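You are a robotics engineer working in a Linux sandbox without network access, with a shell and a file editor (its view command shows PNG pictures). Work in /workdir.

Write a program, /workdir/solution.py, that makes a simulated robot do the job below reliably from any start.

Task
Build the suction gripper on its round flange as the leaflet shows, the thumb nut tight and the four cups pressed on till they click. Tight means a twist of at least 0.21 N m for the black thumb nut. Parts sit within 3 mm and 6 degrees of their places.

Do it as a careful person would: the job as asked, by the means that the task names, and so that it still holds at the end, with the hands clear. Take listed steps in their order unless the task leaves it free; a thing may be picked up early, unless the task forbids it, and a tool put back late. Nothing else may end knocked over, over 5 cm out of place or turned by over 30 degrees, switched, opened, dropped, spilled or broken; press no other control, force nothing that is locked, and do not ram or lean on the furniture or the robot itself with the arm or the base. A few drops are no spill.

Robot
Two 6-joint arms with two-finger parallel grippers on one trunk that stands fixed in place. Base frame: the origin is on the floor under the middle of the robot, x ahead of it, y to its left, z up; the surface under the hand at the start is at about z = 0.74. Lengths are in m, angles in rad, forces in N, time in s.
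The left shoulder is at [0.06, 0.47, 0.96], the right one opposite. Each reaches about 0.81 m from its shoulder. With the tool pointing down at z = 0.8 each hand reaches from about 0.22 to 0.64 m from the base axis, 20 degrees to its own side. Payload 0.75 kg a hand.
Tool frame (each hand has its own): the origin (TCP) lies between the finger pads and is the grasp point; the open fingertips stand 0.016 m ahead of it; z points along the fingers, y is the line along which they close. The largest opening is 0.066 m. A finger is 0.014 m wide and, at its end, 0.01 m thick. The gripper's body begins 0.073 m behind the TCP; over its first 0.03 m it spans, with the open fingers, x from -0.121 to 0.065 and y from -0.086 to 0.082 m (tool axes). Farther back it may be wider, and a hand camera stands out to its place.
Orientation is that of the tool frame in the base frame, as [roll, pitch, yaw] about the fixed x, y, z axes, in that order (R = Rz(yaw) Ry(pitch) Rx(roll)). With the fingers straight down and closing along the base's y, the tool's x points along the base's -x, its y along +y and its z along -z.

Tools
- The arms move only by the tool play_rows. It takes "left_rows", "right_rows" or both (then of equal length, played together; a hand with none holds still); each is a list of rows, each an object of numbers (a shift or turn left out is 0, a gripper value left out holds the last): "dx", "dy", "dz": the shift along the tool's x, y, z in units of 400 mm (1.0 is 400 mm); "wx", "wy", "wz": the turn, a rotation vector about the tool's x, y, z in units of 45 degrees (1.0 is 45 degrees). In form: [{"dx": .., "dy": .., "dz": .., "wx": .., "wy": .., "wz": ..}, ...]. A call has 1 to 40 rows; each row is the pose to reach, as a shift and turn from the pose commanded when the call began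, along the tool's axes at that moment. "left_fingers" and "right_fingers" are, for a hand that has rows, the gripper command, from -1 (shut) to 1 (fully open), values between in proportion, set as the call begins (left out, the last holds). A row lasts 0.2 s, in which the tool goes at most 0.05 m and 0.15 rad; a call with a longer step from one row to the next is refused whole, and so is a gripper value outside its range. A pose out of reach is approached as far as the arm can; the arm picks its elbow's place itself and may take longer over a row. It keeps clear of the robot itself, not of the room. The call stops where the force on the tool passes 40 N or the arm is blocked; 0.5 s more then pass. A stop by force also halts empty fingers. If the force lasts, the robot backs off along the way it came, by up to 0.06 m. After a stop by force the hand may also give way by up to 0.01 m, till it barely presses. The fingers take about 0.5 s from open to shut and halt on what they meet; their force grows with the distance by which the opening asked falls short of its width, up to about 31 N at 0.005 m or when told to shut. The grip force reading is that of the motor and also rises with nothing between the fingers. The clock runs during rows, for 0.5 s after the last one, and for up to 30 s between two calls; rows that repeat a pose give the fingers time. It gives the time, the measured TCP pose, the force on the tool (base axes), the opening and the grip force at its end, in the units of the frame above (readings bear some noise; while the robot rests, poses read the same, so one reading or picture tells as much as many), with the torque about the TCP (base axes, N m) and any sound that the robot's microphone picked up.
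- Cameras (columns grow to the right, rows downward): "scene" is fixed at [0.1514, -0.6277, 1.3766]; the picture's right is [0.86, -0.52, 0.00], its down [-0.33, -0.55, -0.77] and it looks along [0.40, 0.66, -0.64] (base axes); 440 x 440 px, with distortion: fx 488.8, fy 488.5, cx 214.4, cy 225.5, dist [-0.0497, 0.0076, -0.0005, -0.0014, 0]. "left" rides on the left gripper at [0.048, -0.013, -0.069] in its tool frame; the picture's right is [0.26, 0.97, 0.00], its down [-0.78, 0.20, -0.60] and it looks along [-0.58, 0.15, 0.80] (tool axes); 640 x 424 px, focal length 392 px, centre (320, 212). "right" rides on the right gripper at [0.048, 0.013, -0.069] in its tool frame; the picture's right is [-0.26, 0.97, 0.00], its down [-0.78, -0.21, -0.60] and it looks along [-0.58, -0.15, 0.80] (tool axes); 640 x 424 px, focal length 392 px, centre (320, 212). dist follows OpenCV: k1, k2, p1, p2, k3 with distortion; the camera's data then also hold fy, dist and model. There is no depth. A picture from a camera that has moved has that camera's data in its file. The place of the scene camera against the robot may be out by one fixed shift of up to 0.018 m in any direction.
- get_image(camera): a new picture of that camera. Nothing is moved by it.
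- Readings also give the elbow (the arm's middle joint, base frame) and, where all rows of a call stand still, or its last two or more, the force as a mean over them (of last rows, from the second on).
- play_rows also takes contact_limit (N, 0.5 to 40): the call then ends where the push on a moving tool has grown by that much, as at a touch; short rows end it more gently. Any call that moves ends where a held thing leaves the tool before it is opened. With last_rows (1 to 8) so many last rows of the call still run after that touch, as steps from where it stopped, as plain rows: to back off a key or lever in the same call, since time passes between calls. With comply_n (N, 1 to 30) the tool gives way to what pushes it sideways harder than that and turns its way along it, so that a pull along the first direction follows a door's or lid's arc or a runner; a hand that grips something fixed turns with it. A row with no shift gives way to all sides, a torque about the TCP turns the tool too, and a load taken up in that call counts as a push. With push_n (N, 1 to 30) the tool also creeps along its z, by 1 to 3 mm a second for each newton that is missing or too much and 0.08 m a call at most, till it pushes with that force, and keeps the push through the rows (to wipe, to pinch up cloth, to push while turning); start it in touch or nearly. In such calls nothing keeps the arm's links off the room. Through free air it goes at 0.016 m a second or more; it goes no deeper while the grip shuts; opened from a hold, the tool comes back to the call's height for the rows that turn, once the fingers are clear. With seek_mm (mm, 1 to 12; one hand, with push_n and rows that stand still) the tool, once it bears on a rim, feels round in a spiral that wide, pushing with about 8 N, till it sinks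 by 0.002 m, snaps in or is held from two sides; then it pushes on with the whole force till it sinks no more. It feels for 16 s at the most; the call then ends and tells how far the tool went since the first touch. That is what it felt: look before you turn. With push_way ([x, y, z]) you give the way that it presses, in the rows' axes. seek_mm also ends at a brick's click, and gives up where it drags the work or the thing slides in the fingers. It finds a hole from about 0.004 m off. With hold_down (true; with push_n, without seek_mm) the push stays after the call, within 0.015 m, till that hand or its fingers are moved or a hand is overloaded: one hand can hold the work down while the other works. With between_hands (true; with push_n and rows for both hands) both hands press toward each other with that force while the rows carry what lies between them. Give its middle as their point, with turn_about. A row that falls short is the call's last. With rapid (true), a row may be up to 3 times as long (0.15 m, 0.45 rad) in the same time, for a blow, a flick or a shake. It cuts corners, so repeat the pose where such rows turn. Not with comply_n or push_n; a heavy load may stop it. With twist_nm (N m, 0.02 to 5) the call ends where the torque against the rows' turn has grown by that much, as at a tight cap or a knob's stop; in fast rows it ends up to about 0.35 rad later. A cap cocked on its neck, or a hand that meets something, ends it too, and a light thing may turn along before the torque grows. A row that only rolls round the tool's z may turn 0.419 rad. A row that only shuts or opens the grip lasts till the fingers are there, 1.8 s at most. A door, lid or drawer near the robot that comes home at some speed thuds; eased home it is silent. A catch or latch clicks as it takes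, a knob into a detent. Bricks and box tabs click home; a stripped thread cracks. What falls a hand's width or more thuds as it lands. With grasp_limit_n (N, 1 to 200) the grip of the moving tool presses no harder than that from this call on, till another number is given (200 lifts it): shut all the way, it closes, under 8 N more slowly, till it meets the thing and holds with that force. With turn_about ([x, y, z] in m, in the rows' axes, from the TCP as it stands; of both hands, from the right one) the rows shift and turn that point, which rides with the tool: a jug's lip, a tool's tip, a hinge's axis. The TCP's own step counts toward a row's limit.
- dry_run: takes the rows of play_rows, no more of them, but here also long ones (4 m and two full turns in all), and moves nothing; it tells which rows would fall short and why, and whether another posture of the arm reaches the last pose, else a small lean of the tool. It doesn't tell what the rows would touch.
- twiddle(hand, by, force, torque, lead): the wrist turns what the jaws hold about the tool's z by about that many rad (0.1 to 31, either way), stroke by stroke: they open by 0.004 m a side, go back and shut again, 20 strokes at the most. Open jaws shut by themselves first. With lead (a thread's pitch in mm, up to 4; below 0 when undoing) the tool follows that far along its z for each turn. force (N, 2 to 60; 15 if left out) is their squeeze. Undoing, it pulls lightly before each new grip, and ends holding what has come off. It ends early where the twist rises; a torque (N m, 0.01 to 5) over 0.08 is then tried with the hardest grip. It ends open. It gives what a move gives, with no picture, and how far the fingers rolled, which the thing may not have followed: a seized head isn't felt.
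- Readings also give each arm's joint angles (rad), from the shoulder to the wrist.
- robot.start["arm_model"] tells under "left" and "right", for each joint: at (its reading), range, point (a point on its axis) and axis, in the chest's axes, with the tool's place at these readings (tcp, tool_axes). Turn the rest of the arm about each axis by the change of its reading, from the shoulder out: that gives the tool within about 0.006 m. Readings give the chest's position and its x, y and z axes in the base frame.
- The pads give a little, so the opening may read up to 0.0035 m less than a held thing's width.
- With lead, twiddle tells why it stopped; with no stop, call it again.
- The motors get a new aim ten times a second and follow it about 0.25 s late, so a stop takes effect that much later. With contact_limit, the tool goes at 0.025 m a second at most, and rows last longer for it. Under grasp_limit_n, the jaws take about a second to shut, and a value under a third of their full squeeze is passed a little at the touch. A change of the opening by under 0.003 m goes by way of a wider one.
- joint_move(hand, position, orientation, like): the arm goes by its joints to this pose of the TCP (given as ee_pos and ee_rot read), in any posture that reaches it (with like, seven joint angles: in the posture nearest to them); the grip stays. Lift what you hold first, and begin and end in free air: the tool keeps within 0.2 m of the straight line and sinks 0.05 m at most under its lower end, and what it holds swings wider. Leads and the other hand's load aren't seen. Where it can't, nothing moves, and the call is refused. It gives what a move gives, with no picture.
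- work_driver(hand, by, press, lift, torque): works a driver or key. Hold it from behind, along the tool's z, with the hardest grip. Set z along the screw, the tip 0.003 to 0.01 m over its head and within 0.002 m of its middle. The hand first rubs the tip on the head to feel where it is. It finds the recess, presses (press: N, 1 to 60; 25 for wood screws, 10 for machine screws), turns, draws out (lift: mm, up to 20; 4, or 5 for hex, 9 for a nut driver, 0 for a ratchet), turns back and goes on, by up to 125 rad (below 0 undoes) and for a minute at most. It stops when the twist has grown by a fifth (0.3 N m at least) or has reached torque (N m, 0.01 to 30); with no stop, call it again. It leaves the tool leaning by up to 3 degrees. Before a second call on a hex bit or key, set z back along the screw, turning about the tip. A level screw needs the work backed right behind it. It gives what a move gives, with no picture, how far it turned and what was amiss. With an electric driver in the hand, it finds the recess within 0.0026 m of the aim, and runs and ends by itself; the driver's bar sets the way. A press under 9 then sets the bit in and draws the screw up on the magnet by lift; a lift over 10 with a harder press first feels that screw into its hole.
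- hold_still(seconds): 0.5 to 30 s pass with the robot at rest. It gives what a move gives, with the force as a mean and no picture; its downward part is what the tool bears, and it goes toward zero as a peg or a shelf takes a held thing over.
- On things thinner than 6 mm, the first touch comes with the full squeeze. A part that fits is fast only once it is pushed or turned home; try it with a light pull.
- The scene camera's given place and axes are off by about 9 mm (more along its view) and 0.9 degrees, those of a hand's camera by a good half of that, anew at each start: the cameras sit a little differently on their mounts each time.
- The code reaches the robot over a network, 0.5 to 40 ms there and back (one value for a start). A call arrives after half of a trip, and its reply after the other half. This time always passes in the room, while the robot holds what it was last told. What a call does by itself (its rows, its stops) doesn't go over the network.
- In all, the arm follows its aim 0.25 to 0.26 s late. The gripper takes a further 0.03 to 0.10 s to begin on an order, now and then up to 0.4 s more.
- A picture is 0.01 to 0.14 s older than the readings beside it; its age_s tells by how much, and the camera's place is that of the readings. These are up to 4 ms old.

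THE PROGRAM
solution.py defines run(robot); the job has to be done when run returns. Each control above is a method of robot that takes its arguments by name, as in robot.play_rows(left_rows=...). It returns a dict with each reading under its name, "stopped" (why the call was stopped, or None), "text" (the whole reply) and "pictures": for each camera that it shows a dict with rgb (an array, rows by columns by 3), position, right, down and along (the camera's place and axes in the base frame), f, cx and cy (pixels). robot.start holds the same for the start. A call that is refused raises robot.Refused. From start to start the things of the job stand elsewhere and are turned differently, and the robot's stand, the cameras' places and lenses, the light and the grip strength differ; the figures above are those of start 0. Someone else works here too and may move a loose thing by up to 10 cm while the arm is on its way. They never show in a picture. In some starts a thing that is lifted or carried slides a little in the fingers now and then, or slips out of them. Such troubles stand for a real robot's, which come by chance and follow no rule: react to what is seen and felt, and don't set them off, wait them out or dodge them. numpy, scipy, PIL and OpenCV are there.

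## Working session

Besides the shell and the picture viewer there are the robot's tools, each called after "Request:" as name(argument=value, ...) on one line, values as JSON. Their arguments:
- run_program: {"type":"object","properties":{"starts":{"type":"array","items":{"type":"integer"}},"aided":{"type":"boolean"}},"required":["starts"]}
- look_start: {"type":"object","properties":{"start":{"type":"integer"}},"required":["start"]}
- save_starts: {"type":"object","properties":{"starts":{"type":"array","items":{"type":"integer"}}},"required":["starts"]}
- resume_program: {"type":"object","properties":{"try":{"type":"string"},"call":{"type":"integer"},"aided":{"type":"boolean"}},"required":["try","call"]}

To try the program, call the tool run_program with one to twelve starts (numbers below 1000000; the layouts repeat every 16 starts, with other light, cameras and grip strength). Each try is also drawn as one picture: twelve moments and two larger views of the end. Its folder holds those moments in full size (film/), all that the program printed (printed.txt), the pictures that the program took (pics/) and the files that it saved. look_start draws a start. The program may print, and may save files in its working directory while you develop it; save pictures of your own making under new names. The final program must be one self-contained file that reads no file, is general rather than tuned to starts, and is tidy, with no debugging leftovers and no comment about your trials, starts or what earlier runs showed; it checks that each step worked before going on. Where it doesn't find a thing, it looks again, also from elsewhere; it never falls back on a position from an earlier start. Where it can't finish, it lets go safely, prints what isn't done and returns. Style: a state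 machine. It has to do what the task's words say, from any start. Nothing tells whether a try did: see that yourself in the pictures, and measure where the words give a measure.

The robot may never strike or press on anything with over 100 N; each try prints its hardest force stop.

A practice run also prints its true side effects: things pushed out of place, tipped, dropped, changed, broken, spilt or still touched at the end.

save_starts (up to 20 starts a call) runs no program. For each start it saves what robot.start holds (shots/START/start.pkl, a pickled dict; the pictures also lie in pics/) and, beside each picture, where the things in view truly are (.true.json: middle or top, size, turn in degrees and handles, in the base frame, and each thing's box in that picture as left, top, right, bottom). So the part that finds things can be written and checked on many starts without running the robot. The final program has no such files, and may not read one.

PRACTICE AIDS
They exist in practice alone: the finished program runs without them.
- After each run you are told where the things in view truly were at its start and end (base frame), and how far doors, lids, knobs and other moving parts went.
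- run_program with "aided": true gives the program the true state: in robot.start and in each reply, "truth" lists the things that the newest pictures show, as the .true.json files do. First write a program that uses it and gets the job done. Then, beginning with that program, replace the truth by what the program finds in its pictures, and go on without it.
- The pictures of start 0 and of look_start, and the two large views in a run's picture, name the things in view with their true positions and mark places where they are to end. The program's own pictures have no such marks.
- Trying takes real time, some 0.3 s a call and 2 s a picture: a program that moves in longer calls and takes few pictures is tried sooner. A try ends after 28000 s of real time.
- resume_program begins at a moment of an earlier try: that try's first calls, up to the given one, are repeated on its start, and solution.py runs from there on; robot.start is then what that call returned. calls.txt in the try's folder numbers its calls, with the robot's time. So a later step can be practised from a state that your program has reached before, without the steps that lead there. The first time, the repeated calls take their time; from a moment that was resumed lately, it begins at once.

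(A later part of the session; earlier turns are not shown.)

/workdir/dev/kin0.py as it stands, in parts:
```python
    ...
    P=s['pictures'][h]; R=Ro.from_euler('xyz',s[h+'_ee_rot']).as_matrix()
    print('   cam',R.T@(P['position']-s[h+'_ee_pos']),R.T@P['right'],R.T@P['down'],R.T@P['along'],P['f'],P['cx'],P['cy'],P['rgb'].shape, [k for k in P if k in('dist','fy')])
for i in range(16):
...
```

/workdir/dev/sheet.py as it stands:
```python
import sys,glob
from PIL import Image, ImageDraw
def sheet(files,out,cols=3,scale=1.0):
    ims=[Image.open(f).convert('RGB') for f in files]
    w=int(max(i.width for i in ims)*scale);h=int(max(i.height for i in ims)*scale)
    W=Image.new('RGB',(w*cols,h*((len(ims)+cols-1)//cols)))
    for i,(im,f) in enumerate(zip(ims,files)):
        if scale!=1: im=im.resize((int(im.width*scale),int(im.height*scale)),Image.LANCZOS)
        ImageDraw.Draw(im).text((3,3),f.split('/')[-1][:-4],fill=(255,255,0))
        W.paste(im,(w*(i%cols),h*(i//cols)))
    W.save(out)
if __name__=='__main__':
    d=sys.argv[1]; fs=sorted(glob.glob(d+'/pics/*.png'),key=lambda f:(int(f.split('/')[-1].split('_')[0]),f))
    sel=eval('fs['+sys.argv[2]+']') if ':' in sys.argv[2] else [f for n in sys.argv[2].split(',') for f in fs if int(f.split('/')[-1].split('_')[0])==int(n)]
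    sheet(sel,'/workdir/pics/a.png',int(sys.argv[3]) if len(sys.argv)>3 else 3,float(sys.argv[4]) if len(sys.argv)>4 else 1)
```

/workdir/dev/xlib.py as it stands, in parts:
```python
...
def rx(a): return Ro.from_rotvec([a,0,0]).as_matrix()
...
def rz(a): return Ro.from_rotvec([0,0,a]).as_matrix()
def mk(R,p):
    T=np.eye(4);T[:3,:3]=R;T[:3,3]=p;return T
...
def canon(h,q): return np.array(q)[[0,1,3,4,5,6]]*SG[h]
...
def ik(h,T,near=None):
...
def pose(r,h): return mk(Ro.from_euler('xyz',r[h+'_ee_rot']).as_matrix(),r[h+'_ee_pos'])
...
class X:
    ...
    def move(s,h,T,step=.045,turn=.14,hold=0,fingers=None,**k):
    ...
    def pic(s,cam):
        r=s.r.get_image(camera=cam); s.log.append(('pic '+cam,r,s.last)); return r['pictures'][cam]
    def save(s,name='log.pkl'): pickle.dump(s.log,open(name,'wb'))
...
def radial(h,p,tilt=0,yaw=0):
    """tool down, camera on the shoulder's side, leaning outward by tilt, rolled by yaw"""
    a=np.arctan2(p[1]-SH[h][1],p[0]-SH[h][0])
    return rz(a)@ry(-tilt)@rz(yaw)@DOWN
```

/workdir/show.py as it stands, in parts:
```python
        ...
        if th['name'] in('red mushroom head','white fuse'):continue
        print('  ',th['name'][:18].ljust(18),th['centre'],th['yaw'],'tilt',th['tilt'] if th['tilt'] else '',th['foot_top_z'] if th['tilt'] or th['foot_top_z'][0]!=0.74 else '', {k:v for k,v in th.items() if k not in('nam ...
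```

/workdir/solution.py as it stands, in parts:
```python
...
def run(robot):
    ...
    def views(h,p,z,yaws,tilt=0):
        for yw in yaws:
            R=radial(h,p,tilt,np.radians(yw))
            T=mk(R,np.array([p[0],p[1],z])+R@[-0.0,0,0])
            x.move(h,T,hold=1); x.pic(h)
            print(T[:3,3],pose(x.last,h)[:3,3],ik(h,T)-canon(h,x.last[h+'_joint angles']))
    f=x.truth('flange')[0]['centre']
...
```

View /workdir/pics/a.png

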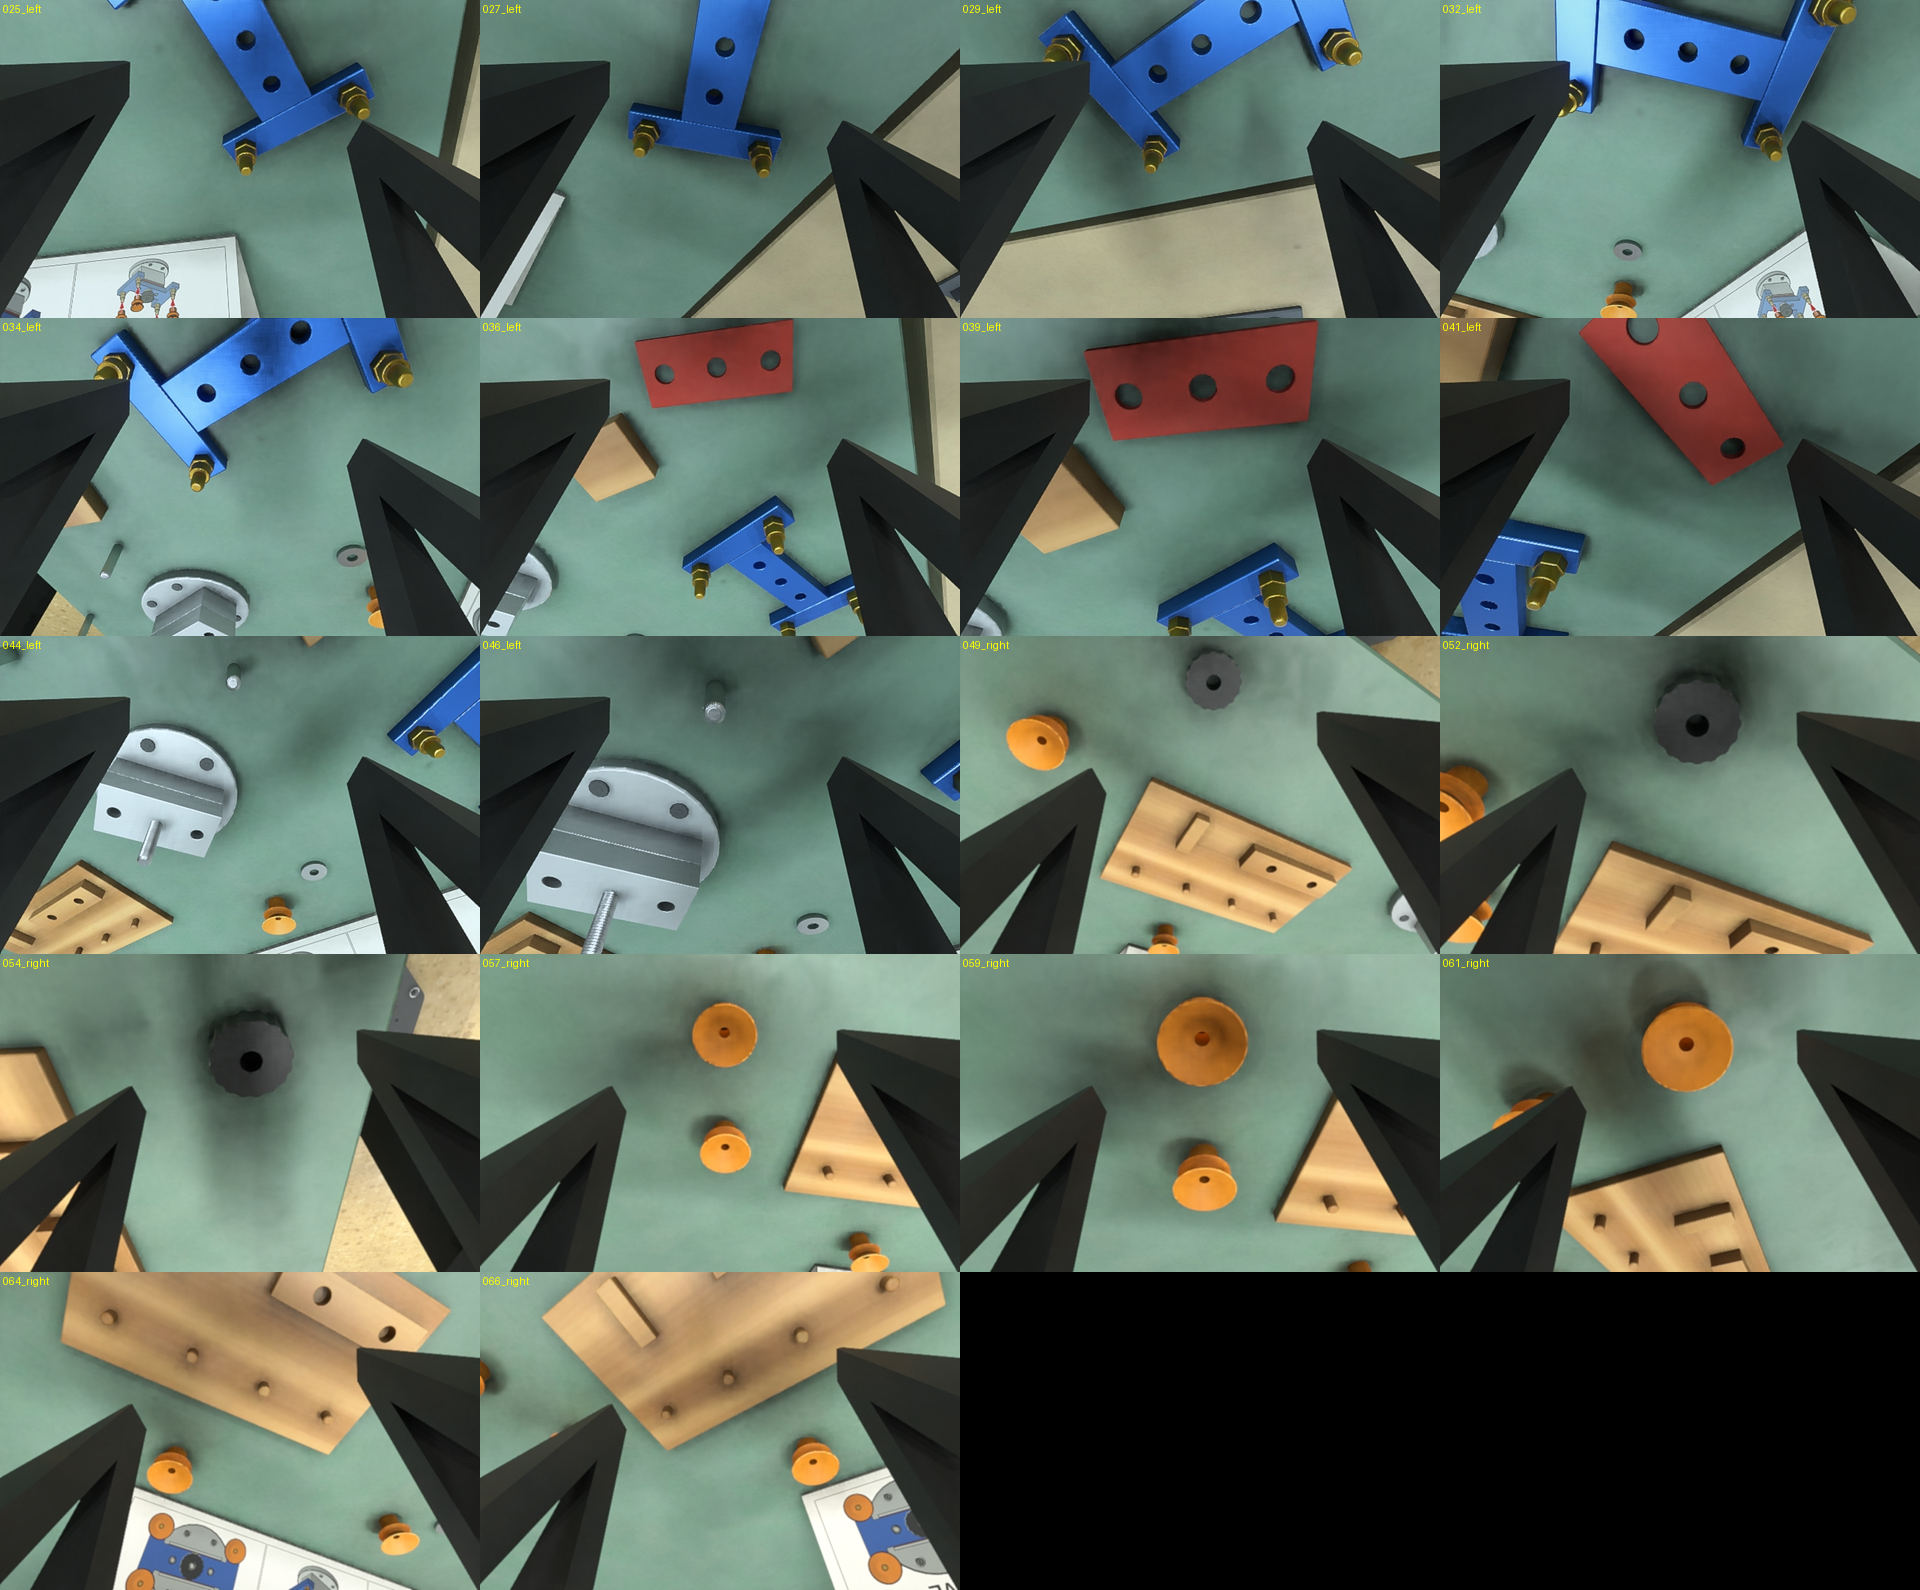

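```bash
cd /workdir; cat > dev/crop.py <<'E'
import sys
from PIL import Image, ImageDraw
def crops(items,out='/workdir/pics/a.png',cols=3,size=500):
    W=Image.new('RGB',(size*min(cols,len(items)),size*((len(items)+cols-1)//cols)))
    for i,(f,x,y,r) in enumerate(items):
        im=(Image.open(f) if isinstance(f,str) else Image.fromarray(f)).convert('RGB').crop((x-r,y-r,x+r,y+r)).resize((size,size),Image.BICUBIC)
        d=ImageDraw.Draw(im); st=20 if r<=70 else 50
        for u in range((x-r)//st*st+st,x+r,st): d.text(((u+.5-x+r)*size/2/r,0),'|%d'%u,fill=(255,255,0))
        for v in range((y-r)//st*st+st,y+r,st): d.text((0,(v+.5-y+r)*size/2/r-5),'-%d'%v,fill=(255,255,0))
        W.paste(im,(size*(i%cols),size*(i//cols)))
    W.save(out)
E
python3 -c "
import sys; sys.path.insert(0,'dev')
from crop import *
p='runs/003_start2/pics/'
crops([(p+'046_left.png',170,300,130),(p+'039_left.png',370,360,70),(p+'020_left.png',200,345,50),(p+'059_right.png',325,290,60),(p+'054_right.png',335,135,70),(p+'010_left.png',505,130,35)])"
```

```text
(no output)
```

View /workdir/pics/a.png

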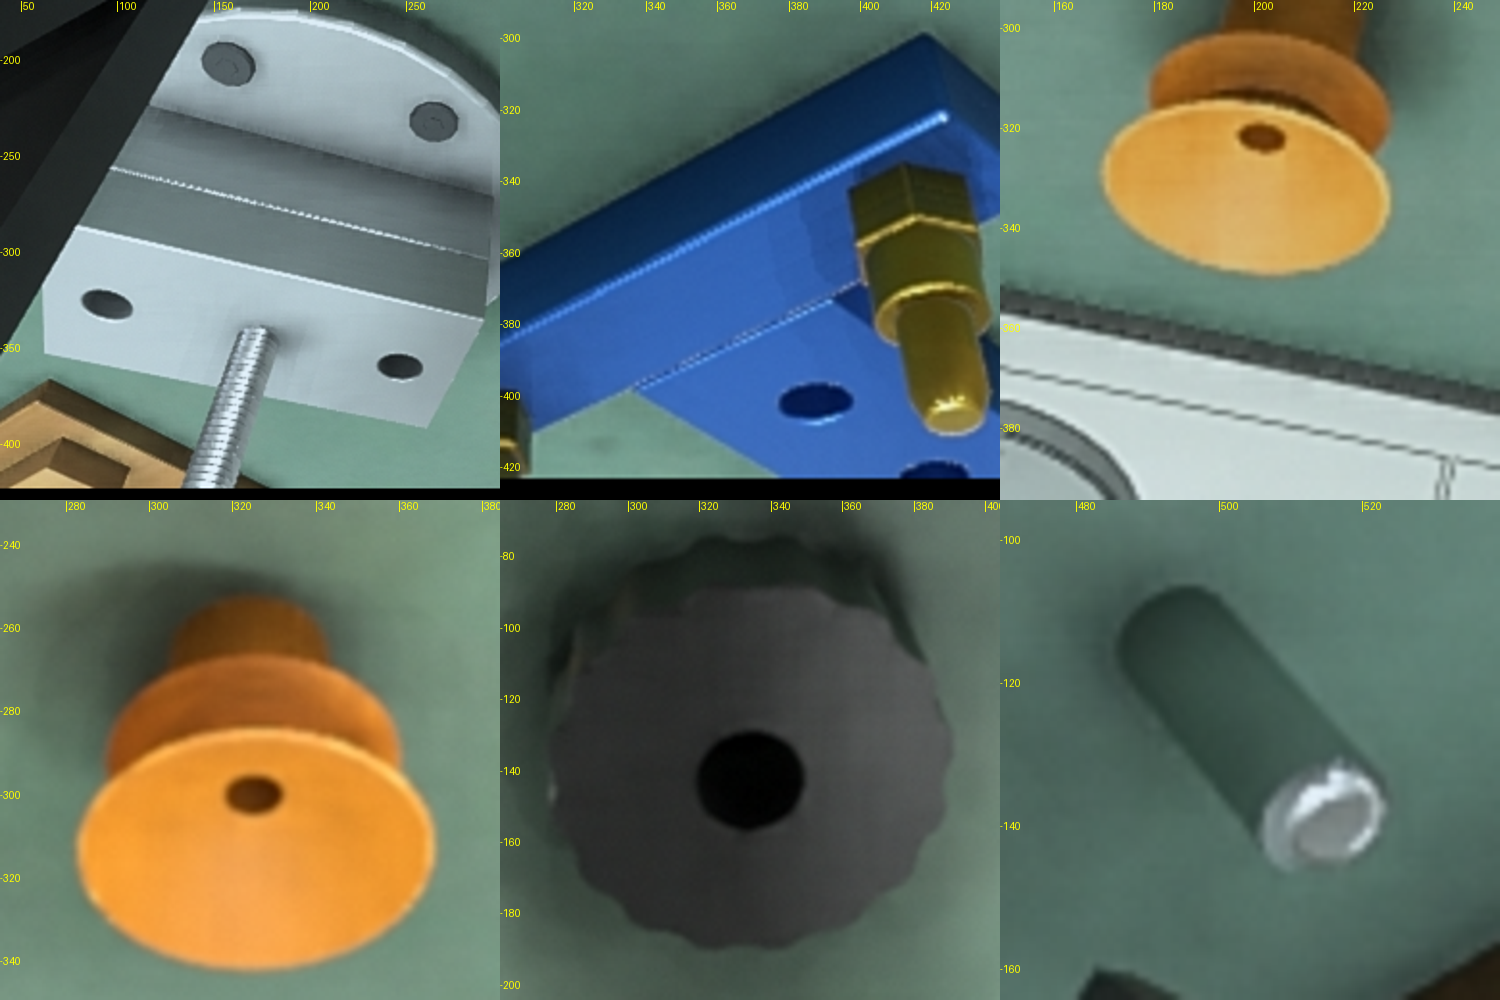

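```bash
cd /workdir; cat > dev/geo.py <<'E'
import numpy as np, cv2, pickle
from xlib import *
from scipy.optimize import least_squares
F,CX,CY=392.3,319.5,211.5
def campose(p): return mk(np.array([p['right'],p['down'],p['along']]).T,p['position'])
def orth(T):
    u,_,v=np.linalg.svd(T[:3,:3]); return mk(u@v,T[:3,3])
def tw(v): return mk(Ro.from_rotvec(v[3:6]).as_matrix(),v[:3])
def untw(T): return np.r_[T[:3,3],Ro.from_matrix(T[:3,:3]).as_rotvec()]
inv=np.linalg.inv
def ap(T,P): return P@T[:3,:3].T+T[:3,3]
def proj(P,f=F,cx=CX,cy=CY): return np.stack([f*P[:,0]/P[:,2]+cx,f*P[:,1]/P[:,2]+cy],1)
def circle(x,y,z,r,n):
    a=np.arange(n)*2*np.pi/n; c,s=np.cos(a),np.sin(a)
    return np.stack([x+r*c,y+r*s,z+0*a],1),np.stack([-s,c,0*a],1)
def seg(a,b,n):
    a=np.array(a,float);b=np.array(b,float);u=(np.arange(n)+.5)[:,None]/n
    return a+(b-a)*u,np.tile((b-a)/(np.linalg.norm(b-a)+1e-12),(n,1))
def edges(prims,eye):
    out=[]
    for k,*p in prims:
        if k=='box':
            x,y,hx,hy,z0,z1=p
            c=[(x-hx,y-hy),(x+hx,y-hy),(x+hx,y+hy),(x-hx,y+hy)]
            for i in range(4):
                a,b=c[i],c[(i+1)%4]
                out+=[seg((*a,z1),(*b,z1),20),seg((*a,z0),(*b,z0),12),seg((*a,z0),(*a,z1),5)]
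        elif k=='ring': out.append(circle(*p,20))
        elif k=='cone':
            x,y,r0,r1,z0,z1,n=p
            out+=[circle(x,y,z0,r0,n),circle(x,y,z1,r1,n)]
            e=eye-[x,y,z0]; d=np.hypot(e[0],e[1]); ph=np.arctan2(e[1],e[0])
            da=np.arccos(np.clip((r0+(r1-r0)*e[2]/(z1-z0))/d,-1,1))
            for s in(-1,1):
                c,sn=np.cos(ph+s*da),np.sin(ph+s*da)
                out.append(seg((x+r0*c,y+r0*sn,z0),(x+r1*c,y+r1*sn,z1),6))
    return np.vstack([o[0] for o in out]),np.vstack([o[1] for o in out])
def inside(prims,P,eps=.08):
    m=np.zeros(P.shape[:-1],bool);X,Y,Z=P[...,0],P[...,1],P[...,2]
    for k,*p in prims:
        if k=='box':
            x,y,hx,hy,z0,z1=p; m|=(abs(X-x)<hx-eps)&(abs(Y-y)<hy-eps)&(Z>z0-.01)&(Z<z1-.02)
        elif k=='cone':
            x,y,r0,r1,z0,z1,n=p; m|=(np.hypot(X-x,Y-y)<r0+(r1-r0)*(Z-z0)/(z1-z0)-eps)&(Z>z0-.01)&(Z<z1-.02)
    return m
STEPS=np.r_[.3,.6,1,1.5,2,3,np.arange(4,90,2.)]
def visible(prims,P,eye):
    d=eye-P; d/=np.linalg.norm(d,axis=1)[:,None]
    return ~inside(prims,P[:,None]+d[:,None]*STEPS[None,:,None]).any(1)
def fingermask(rgb):
    m=(cv2.GaussianBlur(rgb,(0,0),1.5).max(2)<62).astype(np.uint8)
    m=cv2.morphologyEx(m,cv2.MORPH_OPEN,np.ones((5,5),np.uint8))
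    n,l=cv2.connectedComponents(m); keep=set(l[-1,:])|set(l[150:,0])|set(l[150:,-1]); keep.discard(0)
    return cv2.dilate(np.isin(l,list(keep)).astype(np.uint8),np.ones((9,9),np.uint8))>0
def search(img,mask,uv,n,R,sig):
    s=np.arange(-R-1,R+1.01,.5)
    g=(uv[:,None]+n[:,None]*s[None,:,None]).astype(np.float32)
    t=np.stack([-n[:,1],n[:,0]],1).astype(np.float32)[:,None]
    v=sum(cv2.remap(img,(g+t*k)[...,0],(g+t*k)[...,1],cv2.INTER_LINEAR,borderMode=cv2.BORDER_REPLICATE) for k in(-1,0,1))/3
    G=np.linalg.norm(v[:,2:]-v[:,:-2],axis=2); s=s[1:-1]
    pk=np.zeros_like(G); pk[:,1:-1]=np.where((G[:,1:-1]>=G[:,2:])&(G[:,1:-1]>=G[:,:-2]),G[:,1:-1],0)
    sc=np.minimum(pk,25+.1*pk)*np.exp(-.5*(s/sig)**2)
    i=np.clip(sc.argmax(1),1,len(s)-2); k=np.arange(len(i))
    a,b,c=G[k,i-1],G[k,i],G[k,i+1]
    off=s[i]+.5*np.clip(.5*(a-c)/(a-2*b+c-1e-9),-.5,.5)
    ui=np.round(uv).astype(int); ok=(ui[:,0]>2)&(ui[:,0]<637)&(ui[:,1]>2)&(ui[:,1]<421)
    ok&=~mask[np.clip(ui[:,1],0,423),np.clip(ui[:,0],0,639)]
    return uv+n*off[:,None],ok&(pk[k,i]>5),ok
def normals(Tco,P,T):
    uv=proj(ap(Tco,P)); d=proj(ap(Tco,P+T*.1))-uv; d/=np.linalg.norm(d,axis=1)[:,None]+1e-12
    return uv,np.stack([-d[:,1],d[:,0]],1)
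def draw(rgb,uv,col=(255,0,255),sc=1):
    for u,v in uv:
        if abs(u)<3000 and abs(v)<3000: cv2.circle(rgb,(int(((u+.5)*sc-.5)*16),int(((v+.5)*sc-.5)*16)),14,col,-1,cv2.LINE_AA,4)
def flange(g):
    R,h0,bx,by,h1,hp,hr,sr,h2,qx,qy,qr,qz=g
    return [('cone',0,0,R,R,0,h0,80),('box',0,0,bx,by,h0,h1),('cone',0,0,sr,sr,h1,h2,14),('ring',hp,0,h1,hr),('ring',-hp,0,h1,hr)]+[('ring',a*qx,b*qy,qz,qr) for a in(-1,1) for b in(-1,1)]
def frame(g):
    t,by,ex0,ex1,ey,hp,hr,cr,px,py,z1,r1,z2,r2,z3=g
    return [('box',0,0,ex0,by,0,t)]+[('box',s*(ex0+ex1)/2,0,(ex1-ex0)/2,ey,0,t) for s in(-1,1)]+[('ring',hp,0,t,hr),('ring',-hp,0,t,hr),('ring',0,0,t,cr)]+[c for a in(-1,1) for b in(-1,1) for c in(('cone',a*px,b*py,r1,r1,t,z2,12),('cone',a*px,b*py,r2,r2,z2,z3,12))]
def gasket(g):
    hx,hy,t,hp,hr,cr=g
    return [('box',0,0,hx,hy,0,t),('ring',hp,0,t,hr),('ring',-hp,0,t,hr),('ring',0,0,t,cr)]
def mm(T):
    T=T.copy();T[:3,3]*=1000;return T
def objpose(th): return mk(rz(np.radians(th['yaw'])),[th['centre'][0]*1000,th['centre'][1]*1000,th['foot_top_z'][0]*1000])
def loadpics(path):
    L=pickle.load(open(path,'rb')); out=[]
    for tag,r,x in L:
        if tag.startswith('pic') and 'scene' not in tag:
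            h=tag[4:];p=r['pictures'][h]; out.append(dict(h=h,rgb=p['rgb'],C=mm(orth(campose(p))),q=canon(h,x[h+'_joint angles']),read=x,truth=r.get('truth')))
    return L,out
E
cat > dev/t1.py <<'E'
from geo import *
L,V=loadpics('../runs/003_start2/log.pkl')
tr={t['name']:t for t in L[0][1]['truth']}
M=[(flange([52,8,40,18,40,26,4.2,4,74,20,35,4.5,8]),objpose(tr['gripper flange'])),(frame([8,16,45,65,46,26,4.5,4.5,55,36,14,6,22,3.5,36]),objpose(tr['blue cup frame'])),(gasket([38,17,4,26,5,5]),objpose(tr['red gasket']))]
ims=[]
for i in (0,1,3,5,9,10,12,15,18):
    v=V[i];im=v['rgb'].copy()
    for pr,T in M:
        Tco=inv(v['C'])@T; eye=inv(Tco)[:3,3]; P,Tn=edges(pr,eye); ok=visible(pr,P,eye)&(ap(Tco,P)[:,2]>20)
        draw(im,proj(ap(Tco,P[ok])))
    ims.append(im)
cv2.imwrite('../pics/a.png',cv2.resize(np.vstack([np.hstack(ims[i:i+3]) for i in(0,3,6)])[...,::-1],None,fx=.8,fy=.8,interpolation=cv2.INTER_AREA))
E
cd dev; python3 t1.py
```

```text
(no output)
```

View /workdir/pics/a.png

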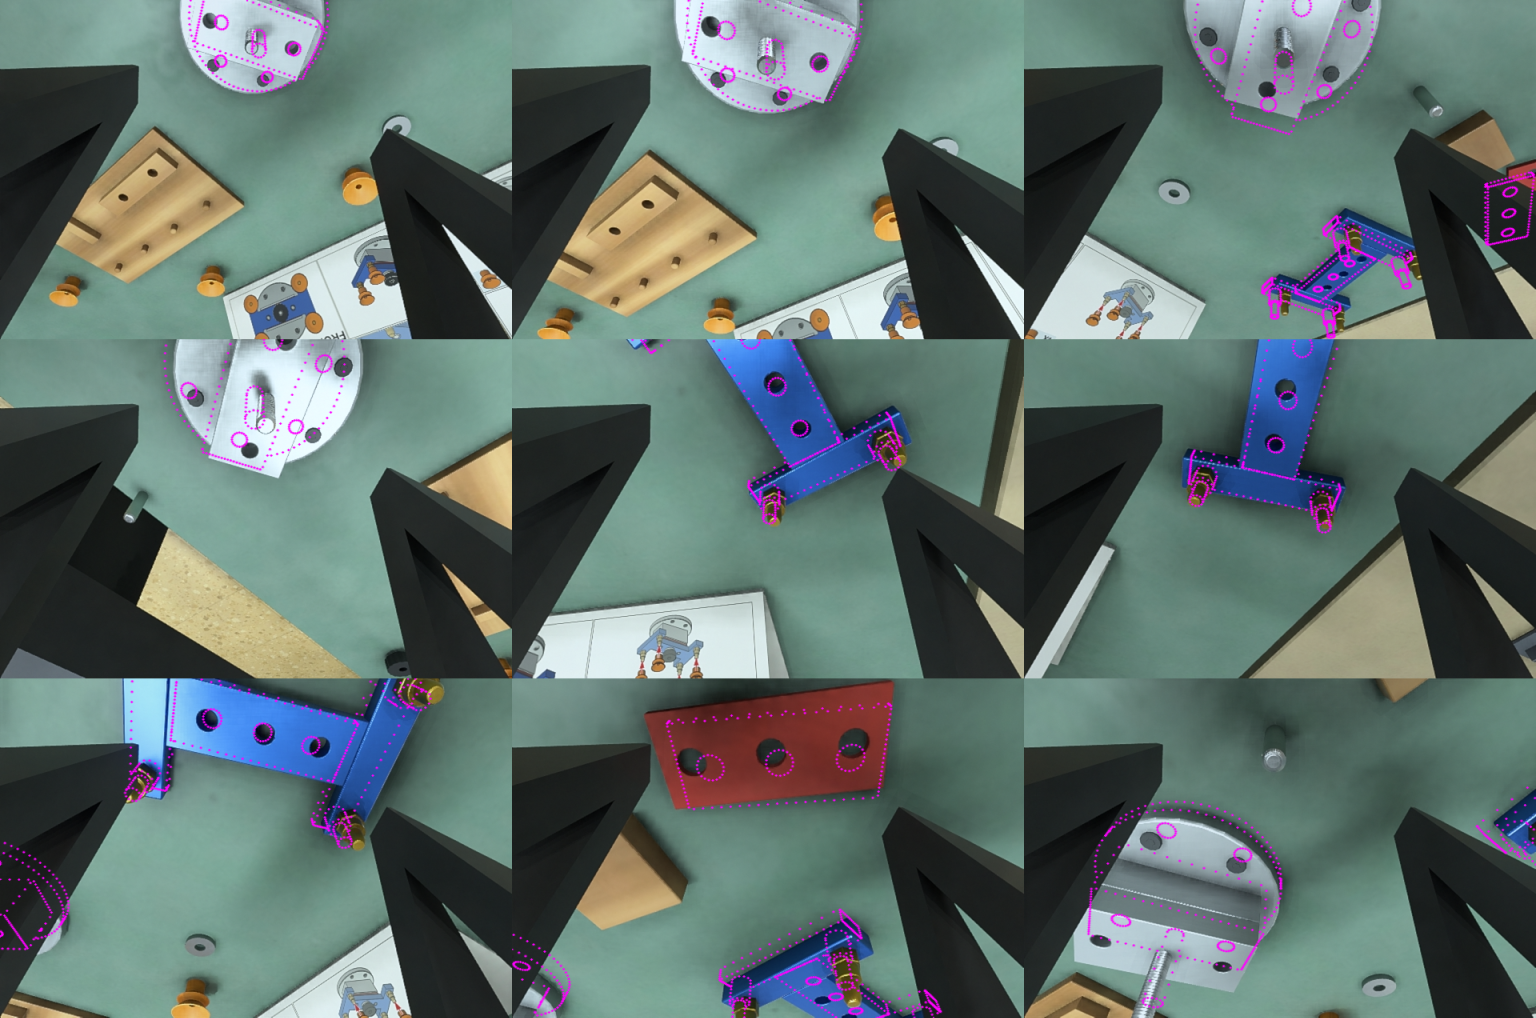

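```bash
cd /workdir/dev; cat > ba.py <<'E'
from geo import *
def prep(v):
    v['img']=cv2.GaussianBlur(v['rgb'].astype(np.float32),(0,0),.7); v['mask']=fingermask(v['rgb'])
    b=cv2.GaussianBlur(v['rgb'].astype(np.float32),(0,0),2.0)
    gx=cv2.Sobel(b,cv2.CV_32F,1,0)/8; gy=cv2.Sobel(b,cv2.CV_32F,0,1)/8
    v['dirs']=np.stack([np.minimum(np.linalg.norm(gx*np.cos(a)+gy*np.sin(a),axis=2),6)-np.minimum(np.linalg.norm(-gx*np.sin(a)+gy*np.cos(a),axis=2),6)*.7 for a in np.arange(12)*np.pi/12])*~v['mask']
def samples(v,M,C):
    out=[]
    for pr,T in M:
        Tco=inv(C)@T; eye=inv(Tco)[:3,3]; P,Tn=edges(pr,eye); ok=visible(pr,P,eye)&(ap(Tco,P)[:,2]>20)
        uv,n=normals(Tco,P,Tn); ok&=(abs(uv[:,0]-320)<400)&(abs(uv[:,1]-212)<300)
        out.append((np.nonzero(ok)[0],ap(T,P[ok]),uv[ok],n[ok]))
    return out
def coarse(v,M,C):
    best=(-1e9,)
    for dz in(-16,-8,0,8,16):
      for roll in(-.04,0,.04):
        C2=mk(np.eye(3),[0,0,dz])@C@tw(np.array([0,0,0,0,0,roll]))
        S=samples(v,M,C2); uv=np.vstack([s[2] for s in S]); n=np.vstack([s[3] for s in S]); P=np.vstack([s[1] for s in S])
        k=np.round(np.arctan2(n[:,1],n[:,0])/np.pi*12).astype(int)%12
        D=np.pad(v['dirs'],((0,0),(200,200),(200,200)))
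        sh=np.arange(-40,41,2); u=np.round(uv).astype(int)+200
        sc=D[k[:,None,None],u[:,1,None,None]+sh[None,:,None],u[:,0,None,None]+sh[None,None,:]].sum(0)
        j,i=np.unravel_index(sc.argmax(),sc.shape)
        if sc.max()>best[0]: best=(sc.max(),C2,P,uv+[sh[i],sh[j]])
    _,C2,P,uv=best
    r=least_squares(lambda x:np.r_[(proj(ap(inv(C2@tw(x)),P))-uv).ravel(),x[:3]*2,x[3:]*400],np.zeros(6))
    return C2@tw(r.x)
def match(v,M,C,R):
    out=[]
    for idx,P,uv,n in samples(v,M,C):
        if len(idx)==0: out.append((idx,P,uv,n));continue
        e,ok,_=search(v['img'],v['mask'],uv,n,R,R*.6); out.append((idx[ok],P[ok],e[ok],n[ok]))
    return out
def refine(v,M,C,Rs=(10,8,6,4,3)):
    for R in Rs:
        S=match(v,M,C,R); P,e,n=(np.vstack([s[k] for s in S]) for k in(1,2,3))
        r=least_squares(lambda x:np.r_[((proj(ap(inv(C@tw(x)),P))-e)*n).sum(1),x[:3]*.2,x[3:]*40],np.zeros(6),loss='cauchy',f_scale=R/4,x_scale=[1,1,1,.005,.005,.005])
        C=C@tw(r.x)
    return C,np.median(abs(r.fun)),len(P)
def overlay(V,M,ids,cols=3,sc=.8):
    ims=[]
    for i in ids:
        v=V[i];im=v['rgb'].copy()
        for s in samples(v,M,v['T']): draw(im,s[2])
        ims.append(im)
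    while len(ims)%cols: ims.append(0*im)
    cv2.imwrite('../pics/a.png',cv2.resize(np.vstack([np.hstack(ims[i:i+cols]) for i in range(0,len(ims),cols)])[...,::-1],None,fx=sc,fy=sc,interpolation=cv2.INTER_AREA))
if __name__=='__main__':
    L,V=loadpics('../runs/003_start2/log.pkl'); V=V[:19]
    tr={t['name']:t for t in L[0][1]['truth']}
    G=[np.array([52,8,40,19,40,26,4.2,4,74,20,35,4.5,8.]),np.array([10,15,45,65,46,26,4.5,4.5,55,36,14,6,24,3.5,36.]),np.array([38,17,4,26,5,5.])]
    fn=[flange,frame,gasket]; O=[objpose(tr[k]) for k in('gripper flange','blue cup frame','red gasket')]
    M=[(f(g),T) for f,g,T in zip(fn,G,O)]
    for v in V:
        prep(v); v['T'],e,n=refine(v,M,coarse(v,M,v['C']))
    from scipy.sparse import lil_matrix
    f=F
    import geo
    for R in(6,5,4,3,3,2,2):
        S=[match(v,M,v['T'],R) for v in V]
        ng=np.cumsum([0]+[len(g) for g in G]); N0=ng[-1]+6+1
        def unpack(x):
            g=[G[i]+x[ng[i]:ng[i+1]] for i in range(3)]
            o=[O[0]]+[O[i]@tw(np.array([*x[ng[-1]+3*i-3:ng[-1]+3*i-1],0,0,0,x[ng[-1]+3*i-1]/100])) for i in(1,2)]
            return g,o
        def resv(x,y,k):
            g,o=unpack(x); C=V[k]['T']@tw(y*[1,1,1,.01,.01,.01]); out=[]
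            for j in range(3):
                idx,_,e,n=S[k][j]
                if len(idx)==0: continue
                Tco=inv(C)@o[j]; P,_=edges(fn[j](g[j]),inv(Tco)[:3,3]); out.append(((proj(ap(Tco,P[idx]),f=f+x[N0-1])-e)*n).sum(1))
            return np.concatenate(out)
        n=N0+6*len(V); H=np.eye(n)*.3; b=np.zeros(n); allr=[]
        H[N0-1,N0-1]=1e9
        for i in(0,8,ng[1]+3,ng[1]+4,ng[1]+14): H[i,i]=1e6 if i==0 else 3
        for k in range(len(V)):
            r0=resv(np.zeros(N0),np.zeros(6),k); J=np.zeros((len(r0),n))
            for i in range(N0): J[:,i]=(resv(np.eye(N0)[i]*.01,np.zeros(6),k)-r0)/.01
            for i in range(6): J[:,N0+6*k+i]=(resv(np.zeros(N0),np.eye(6)[i]*.01,k)-r0)/.01
            w=1/(1+(r0/(R/4))**2); H+=J.T@(J*w[:,None]); b+=J.T@(w*r0); allr.append(r0)
        x=-np.linalg.solve(H,b); G,O=unpack(x[:N0])
        for k,v in enumerate(V): v['T']=v['T']@tw(x[N0+6*k:N0+6*k+6]*[1,1,1,.01,.01,.01])
        M=[(f_(g),T) for f_,g,T in zip(fn,G,O)]
        print(R,np.median(abs(np.concatenate(allr))))
    for g in G: print(g.round(2))
    for o in O: print(untw(o))
    for v,r in zip(V,allr):
        D=v['T']@inv(v['C']); print((v['T'][:3,3]-v['C'][:3,3]).round(1),np.degrees(untw(D)[3:]).round(2),len(r),np.median(abs(r)).round(2))
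    overlay(V,M,(0,1,3,5,9,10,12,15,18))
E
time python3 ba.py
```

```text
6 1.112555250517127
5 0.8250169679403778
4 0.6604553312017745
3 0.5492273643570421
3 0.5098993042381017
2 0.44538777879801217
2 0.4293585568610495
[52.    8.77 38.68 19.91 40.87 27.22  4.41  3.81 72.76 20.23 36.34  4.94 10.63]
[10.86 15.75 45.36 64.86 45.68 26.92  4.84  4.89 54.94 34.86 14.    5.9  24.63  3.49 35.99]
[39.24 17.57  3.59 28.    5.16  5.17]
[368.      46.     740.       0.       0.       0.5585]
[472.6598 258.2492 740.       0.       0.       0.3191]
[304.0218 281.7915 740.       0.       0.       1.2689]
[ 9.4 -1.6 -6.5] [ 1.14  0.87 -1.68] 229 0.33
[ 8.7 -1.3 -9.1] [ 0.93  0.65 -1.65] 225 0.33
[  4.4  -0.2 -10.9] [ 2.31 -1.66 -1.82] 252 0.66
[  6.5   8.9 -11.4] [ 1.27 -0.59 -1.75] 735 0.38
[ 3.5 -4.5 -9.1] [ 1.52  0.8  -1.65] 232 0.36
[  0.8  -1.7 -10.1] [ 1.54  1.58 -1.78] 214 0.41
[ 7.8 -0.6 -7.8] [ 0.91  0.58 -1.51] 204 0.55
[  4.    2.  -12.8] [ 2.38 -2.13 -1.63] 219 0.61
[10.8  0.  -9.6] [ 0.89  1.69 -1.93] 317 0.29
[  8.2  -0.1 -10.6] [ 1.07  0.8  -2.01] 286 0.3
[  6.5   5.3 -11.5] [ 1.25  0.27 -1.91] 278 0.4
[  1.5   6.  -12.4] [ 2.53 -0.04 -1.61] 345 0.51
[ 7.3 -4.4 -8.9] [ 1.17  2.17 -1.52] 336 0.39
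[ -0.2  -4.  -11.6] [ 0.84  1.46 -2.01] 553 0.47
[ 2.8 -2.6 -4.8] [ 1.93 -0.26 -1.42] 441 0.46
[-1.4 -4.7 -7.8] [ 3.27 -3.34 -0.82] 279 0.81
[ 2.8  6.6 -8.5] [ 1.03 -1.24 -1.52] 230 0.42
[ 8.9 -1.6 -9.9] [ 1.17  0.82 -1.84] 379 0.37
[ 8.7 -2.1 -9.7] [ 1.36  0.92 -1.78] 253 0.39
real	1m24.856s
user	1m26.492s
sys	0m8.484s
```

View /workdir/pics/a.png

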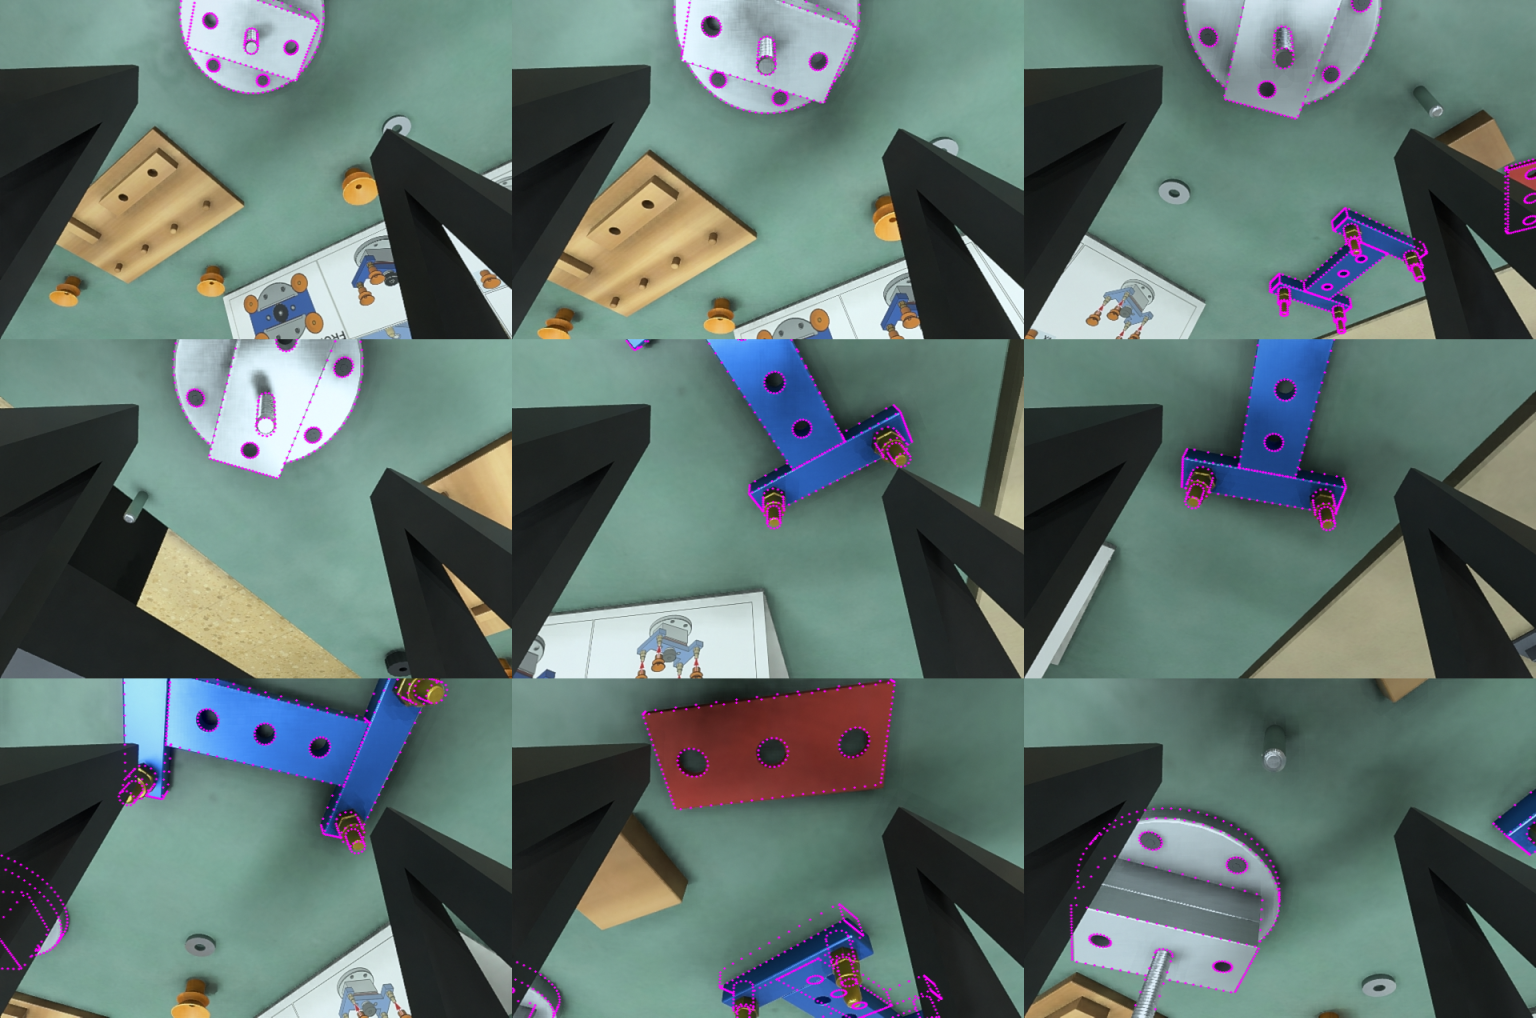

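```bash
cd /workdir; cat > solution.py <<'E'
import sys; sys.path.insert(0,'/workdir/dev')
from xlib import *
def run(robot):
    x=X(robot); rng=np.random.default_rng(1)
    T0=robot.start['truth']
    obj={n:np.array([t for t in T0 if n in t['name']][0]['centre']) for n in('flange','frame','board')}
    park={'left':mk(radial('left',(.33,.42)),(.33,.42,1.0)),'right':mk(radial('right',(.33,-.42)),(.33,-.42,1.0))}
    x.move('right',park['right'])
    for h in('left','right'):
        P=robot.start['pictures'][h]; Xc=np.linalg.inv(pose(robot.start,h))@mk(np.array([P['right'],P['down'],P['along']]).T,P['position'])
        n=0
        while n<26:
            p=np.array([rng.uniform(.27,.54),rng.uniform(-.12,.36)*(1 if h=='left' else -1),rng.uniform(.85,1.02)])
            R=radial(h,p,np.radians(rng.uniform(-8,32)),0)@rx(np.radians(rng.normal()*9))@rz(np.radians(rng.uniform(-100,100)))
            T=mk(R,p); a=ik(h,T)
            if a is None or a[2]<.45 or a[4]<.4 or a[4]>2.0 or abs(a[3])>.7: continue
            if min((p+R@np.array(c))[0] for c in[(-.12,.08,-.08),(-.12,-.08,-.08),(.065,0,-.07)])<.21 and p[2]<.92: continue
            if max((p+R@np.array(c))[0] for c in[(-.12,.08,-.08),(-.12,-.08,-.08),(.065,0,-.07)])>.62: continue
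            Ci=np.linalg.inv(T@Xc); k=0
            for nm,c in obj.items():
                c=Ci[:3,:3]@c+Ci[:3,3]; u=392*c[0]/c[2]; v=392*c[1]/c[2]
                if .13<c[2]<.42 and (abs(u)<110 and -150<v<140 or abs(u)<240 and -150<v<-110): k+=1
            if k<(1 if rng.random()<.04 else 2): continue
            x.move(h,T,hold=1); x.pic(h); n+=1
        x.move(h,park[h])
    x.save()
E
```

```text
(no output)
```

Request:
run_program(starts=[2,4,0], aided=true)

```text
start 2: the program ran to its end; ended at 139 s after 107 calls; force stops 0; side effects: none; picture: runs/004_start2/film.png
truly, at the start (base frame, m): gripper flange middle [0.368, 0.046, 0.777], turned 32.0 degrees; dowel pin middle [0.247, 0.043, 0.755], turned -23.0 degrees; dowel pin middle [0.332, 0.138, 0.755], turned 18.0 degrees; red gasket middle [0.306, 0.281, 0.742], turned 72.0 degrees; blue cup frame middle [0.473, 0.257, 0.758], turned 18.0 degrees; thick washer middle [0.518, 0.087, 0.742], turned -165.0 degrees; black thumb nut middle [0.293, -0.271, 0.747], turned -96.0 degrees; orange suction cup middle [0.372, -0.347, 0.754], turned -77.0 degrees; orange suction cup middle [0.449, -0.332, 0.754], turned 84.0 degrees; orange suction cup middle [0.553, -0.181, 0.754], turned 131.0 degrees; orange suction cup middle [0.54, 0.03, 0.754], turned -111.0 degrees; wooden parts board middle [0.435, -0.175, 0.749], turned -90.0 degrees; wooden rest block middle [0.325, 0.2, 0.747], turned -90.0 degrees; gripper leaflet middle [0.708, -0.004, 0.873], turned -94.0 degrees
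truly, at the end (base frame, m): gripper flange middle [0.368, 0.046, 0.777], turned 32.0 degrees; dowel pin middle [0.332, 0.138, 0.755], turned 18.0 degrees; red gasket middle [0.306, 0.281, 0.742], turned 72.0 degrees; blue cup frame middle [0.473, 0.257, 0.758], turned 18.0 degrees; black thumb nut middle [0.293, -0.271, 0.747], turned -96.0 degrees; orange suction cup middle [0.372, -0.347, 0.754], turned -77.0 degrees; orange suction cup middle [0.449, -0.332, 0.754], turned 84.0 degrees; orange suction cup middle [0.553, -0.181, 0.754], turned 131.0 degrees; orange suction cup middle [0.54, 0.03, 0.754], turned -111.0 degrees; new element middle [0.395, -0.59, 0.767], turned -90.0 degrees; wooden rest block middle [0.325, 0.2, 0.747], turned -90.0 degrees; wooden parts board middle [0.435, -0.175, 0.749], turned -90.0 degrees; clogged element middle [0.435, -0.74, 0.799], turned -90.0 degrees

start 4: the program ran to its end; ended at 137 s after 107 calls; force stops 0; side effects: none; picture: runs/004_start4/film.png
truly, at the start (base frame, m): gripper flange middle [0.382, -0.002, 0.777], turned -90.0 degrees; dowel pin middle [0.278, -0.249, 0.755], turned 175.0 degrees; dowel pin middle [0.46, 0.083, 0.755], turned 147.0 degrees; red gasket middle [0.596, -0.042, 0.742], turned 72.0 degrees; blue cup frame middle [0.513, 0.212, 0.758], turned 95.0 degrees; thick washer middle [0.322, -0.148, 0.742], turned 133.0 degrees; black thumb nut middle [0.34, -0.222, 0.747], turned -171.0 degrees; orange suction cup middle [0.414, 0.126, 0.754], turned -110.0 degrees; orange suction cup middle [0.594, -0.143, 0.754], turned -93.0 degrees; orange suction cup middle [0.348, 0.104, 0.754], turned 27.0 degrees; orange suction cup middle [0.62, -0.233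, 0.754], turned -93.0 degrees; wooden rest block middle [0.325, 0.2, 0.747], turned -90.0 degrees; wooden parts board middle [0.435, -0.175, 0.749], turned -90.0 degrees
truly, at the end (base frame, m): gripper flange middle [0.382, -0.002, 0.777], turned -90.0 degrees; red gasket middle [0.596, -0.042, 0.742], turned 72.0 degrees; blue cup frame middle [0.513, 0.212, 0.758], turned 95.0 degrees; black thumb nut middle [0.34, -0.222, 0.747], turned -171.0 degrees; orange suction cup middle [0.594, -0.143, 0.754], turned -93.0 degrees; orange suction cup middle [0.62, -0.233, 0.754], turned -93.0 degrees; new element middle [0.395, -0.59, 0.767], turned -90.0 degrees; wooden rest block middle [0.325, 0.2, 0.747], turned -90.0 degrees; wooden parts board middle [0.435, -0.175, 0.749], turned -90.0 degrees; clogged element middle [0.435, -0.74, 0.799], turned -90.0 degrees

start 0: the program ran to its end; ended at 144 s after 107 calls; force stops 0; side effects: none; picture: runs/004_start0/film.png
truly, at the start (base frame, m): gripper flange middle [0.464, 0.042, 0.777], turned -102.0 degrees; dowel pin middle [0.417, -0.292, 0.755], turned -21.0 degrees; dowel pin middle [0.367, 0.148, 0.755], turned -88.0 degrees; red gasket middle [0.277, -0.048, 0.742], turned 83.0 degrees; blue cup frame middle [0.497, 0.248, 0.758], turned 140.0 degrees; thick washer middle [0.314, -0.261, 0.742], turned 4.0 degrees; black thumb nut middle [0.361, 0.089, 0.747], turned 141.0 degrees; orange suction cup middle [0.292, -0.131, 0.754], turned 72.0 degrees; orange suction cup middle [0.632, -0.185, 0.754], turned 180.0 degrees; orange suction cup middle [0.314, -0.192, 0.754], turned -63.0 degrees; orange suction cup middle [0.364, -0.026, 0.754], turned -50.0 degrees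; wooden rest block middle [0.325, 0.2, 0.747], turned -90.0 degrees; wooden parts board middle [0.435, -0.175, 0.749], turned -90.0 degrees; red mushroom head middle [0.345, 0.56, 0.754], turned -90.0 degrees; white fuse middle [0.47, 0.573, 0.765], turned -90.0 degrees
truly, at the end (base frame, m): gripper flange middle [0.464, 0.042, 0.777], turned -102.0 degrees; dowel pin middle [0.417, -0.292, 0.755], turned -21.0 degrees; dowel pin middle [0.367, 0.148, 0.755], turned -88.0 degrees; red gasket middle [0.277, -0.048, 0.742], turned 83.0 degrees; blue cup frame middle [0.497, 0.248, 0.758], turned 140.0 degrees; thick washer middle [0.314, -0.261, 0.742], turned 4.0 degrees; black thumb nut middle [0.361, 0.089, 0.747], turned 141.0 degrees; orange suction cup middle [0.292, -0.131, 0.754], turned 72.0 degrees; orange suction cup middle [0.632, -0.185, 0.754], turned 180.0 degrees; orange suction cup middle [0.314, -0.192, 0.754], turned -63.0 degrees; orange suction cup middle [0.364, -0.026, 0.754], turned -50.0 degrees; red mushroom head middle [0.345, 0.56, 0.754], turned -90.0 degrees; new element middle [0.395, -0.59, 0.767], turned -90.0 degrees; white fuse middle [0.47, 0.573, 0.765], turned -90.0 degrees; orange lamp lens middle [0.31, 0.63, 0.751], turned -90.0 degrees; grey fuse cap middle [0.38, 0.63, 0.754], turned -90.0 degrees
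```

```bash
cd /workdir; ls -la --time-style=full-iso runs/004_start*/{solution.py,log.pkl} | awk '{print $7,$9}'; cat runs/004_start*/printed.txt | head; python3 dev/sheet.py runs/004_start2 3:55:5 4 0.6
```

```text
07:20:19.961176458 runs/004_start0/log.pkl
07:17:24.076221245 runs/004_start0/solution.py
07:20:14.477176269 runs/004_start2/log.pkl
07:17:22.821720828 runs/004_start2/solution.py
07:20:17.241176364 runs/004_start4/log.pkl
07:17:23.895773689 runs/004_start4/solution.py
```

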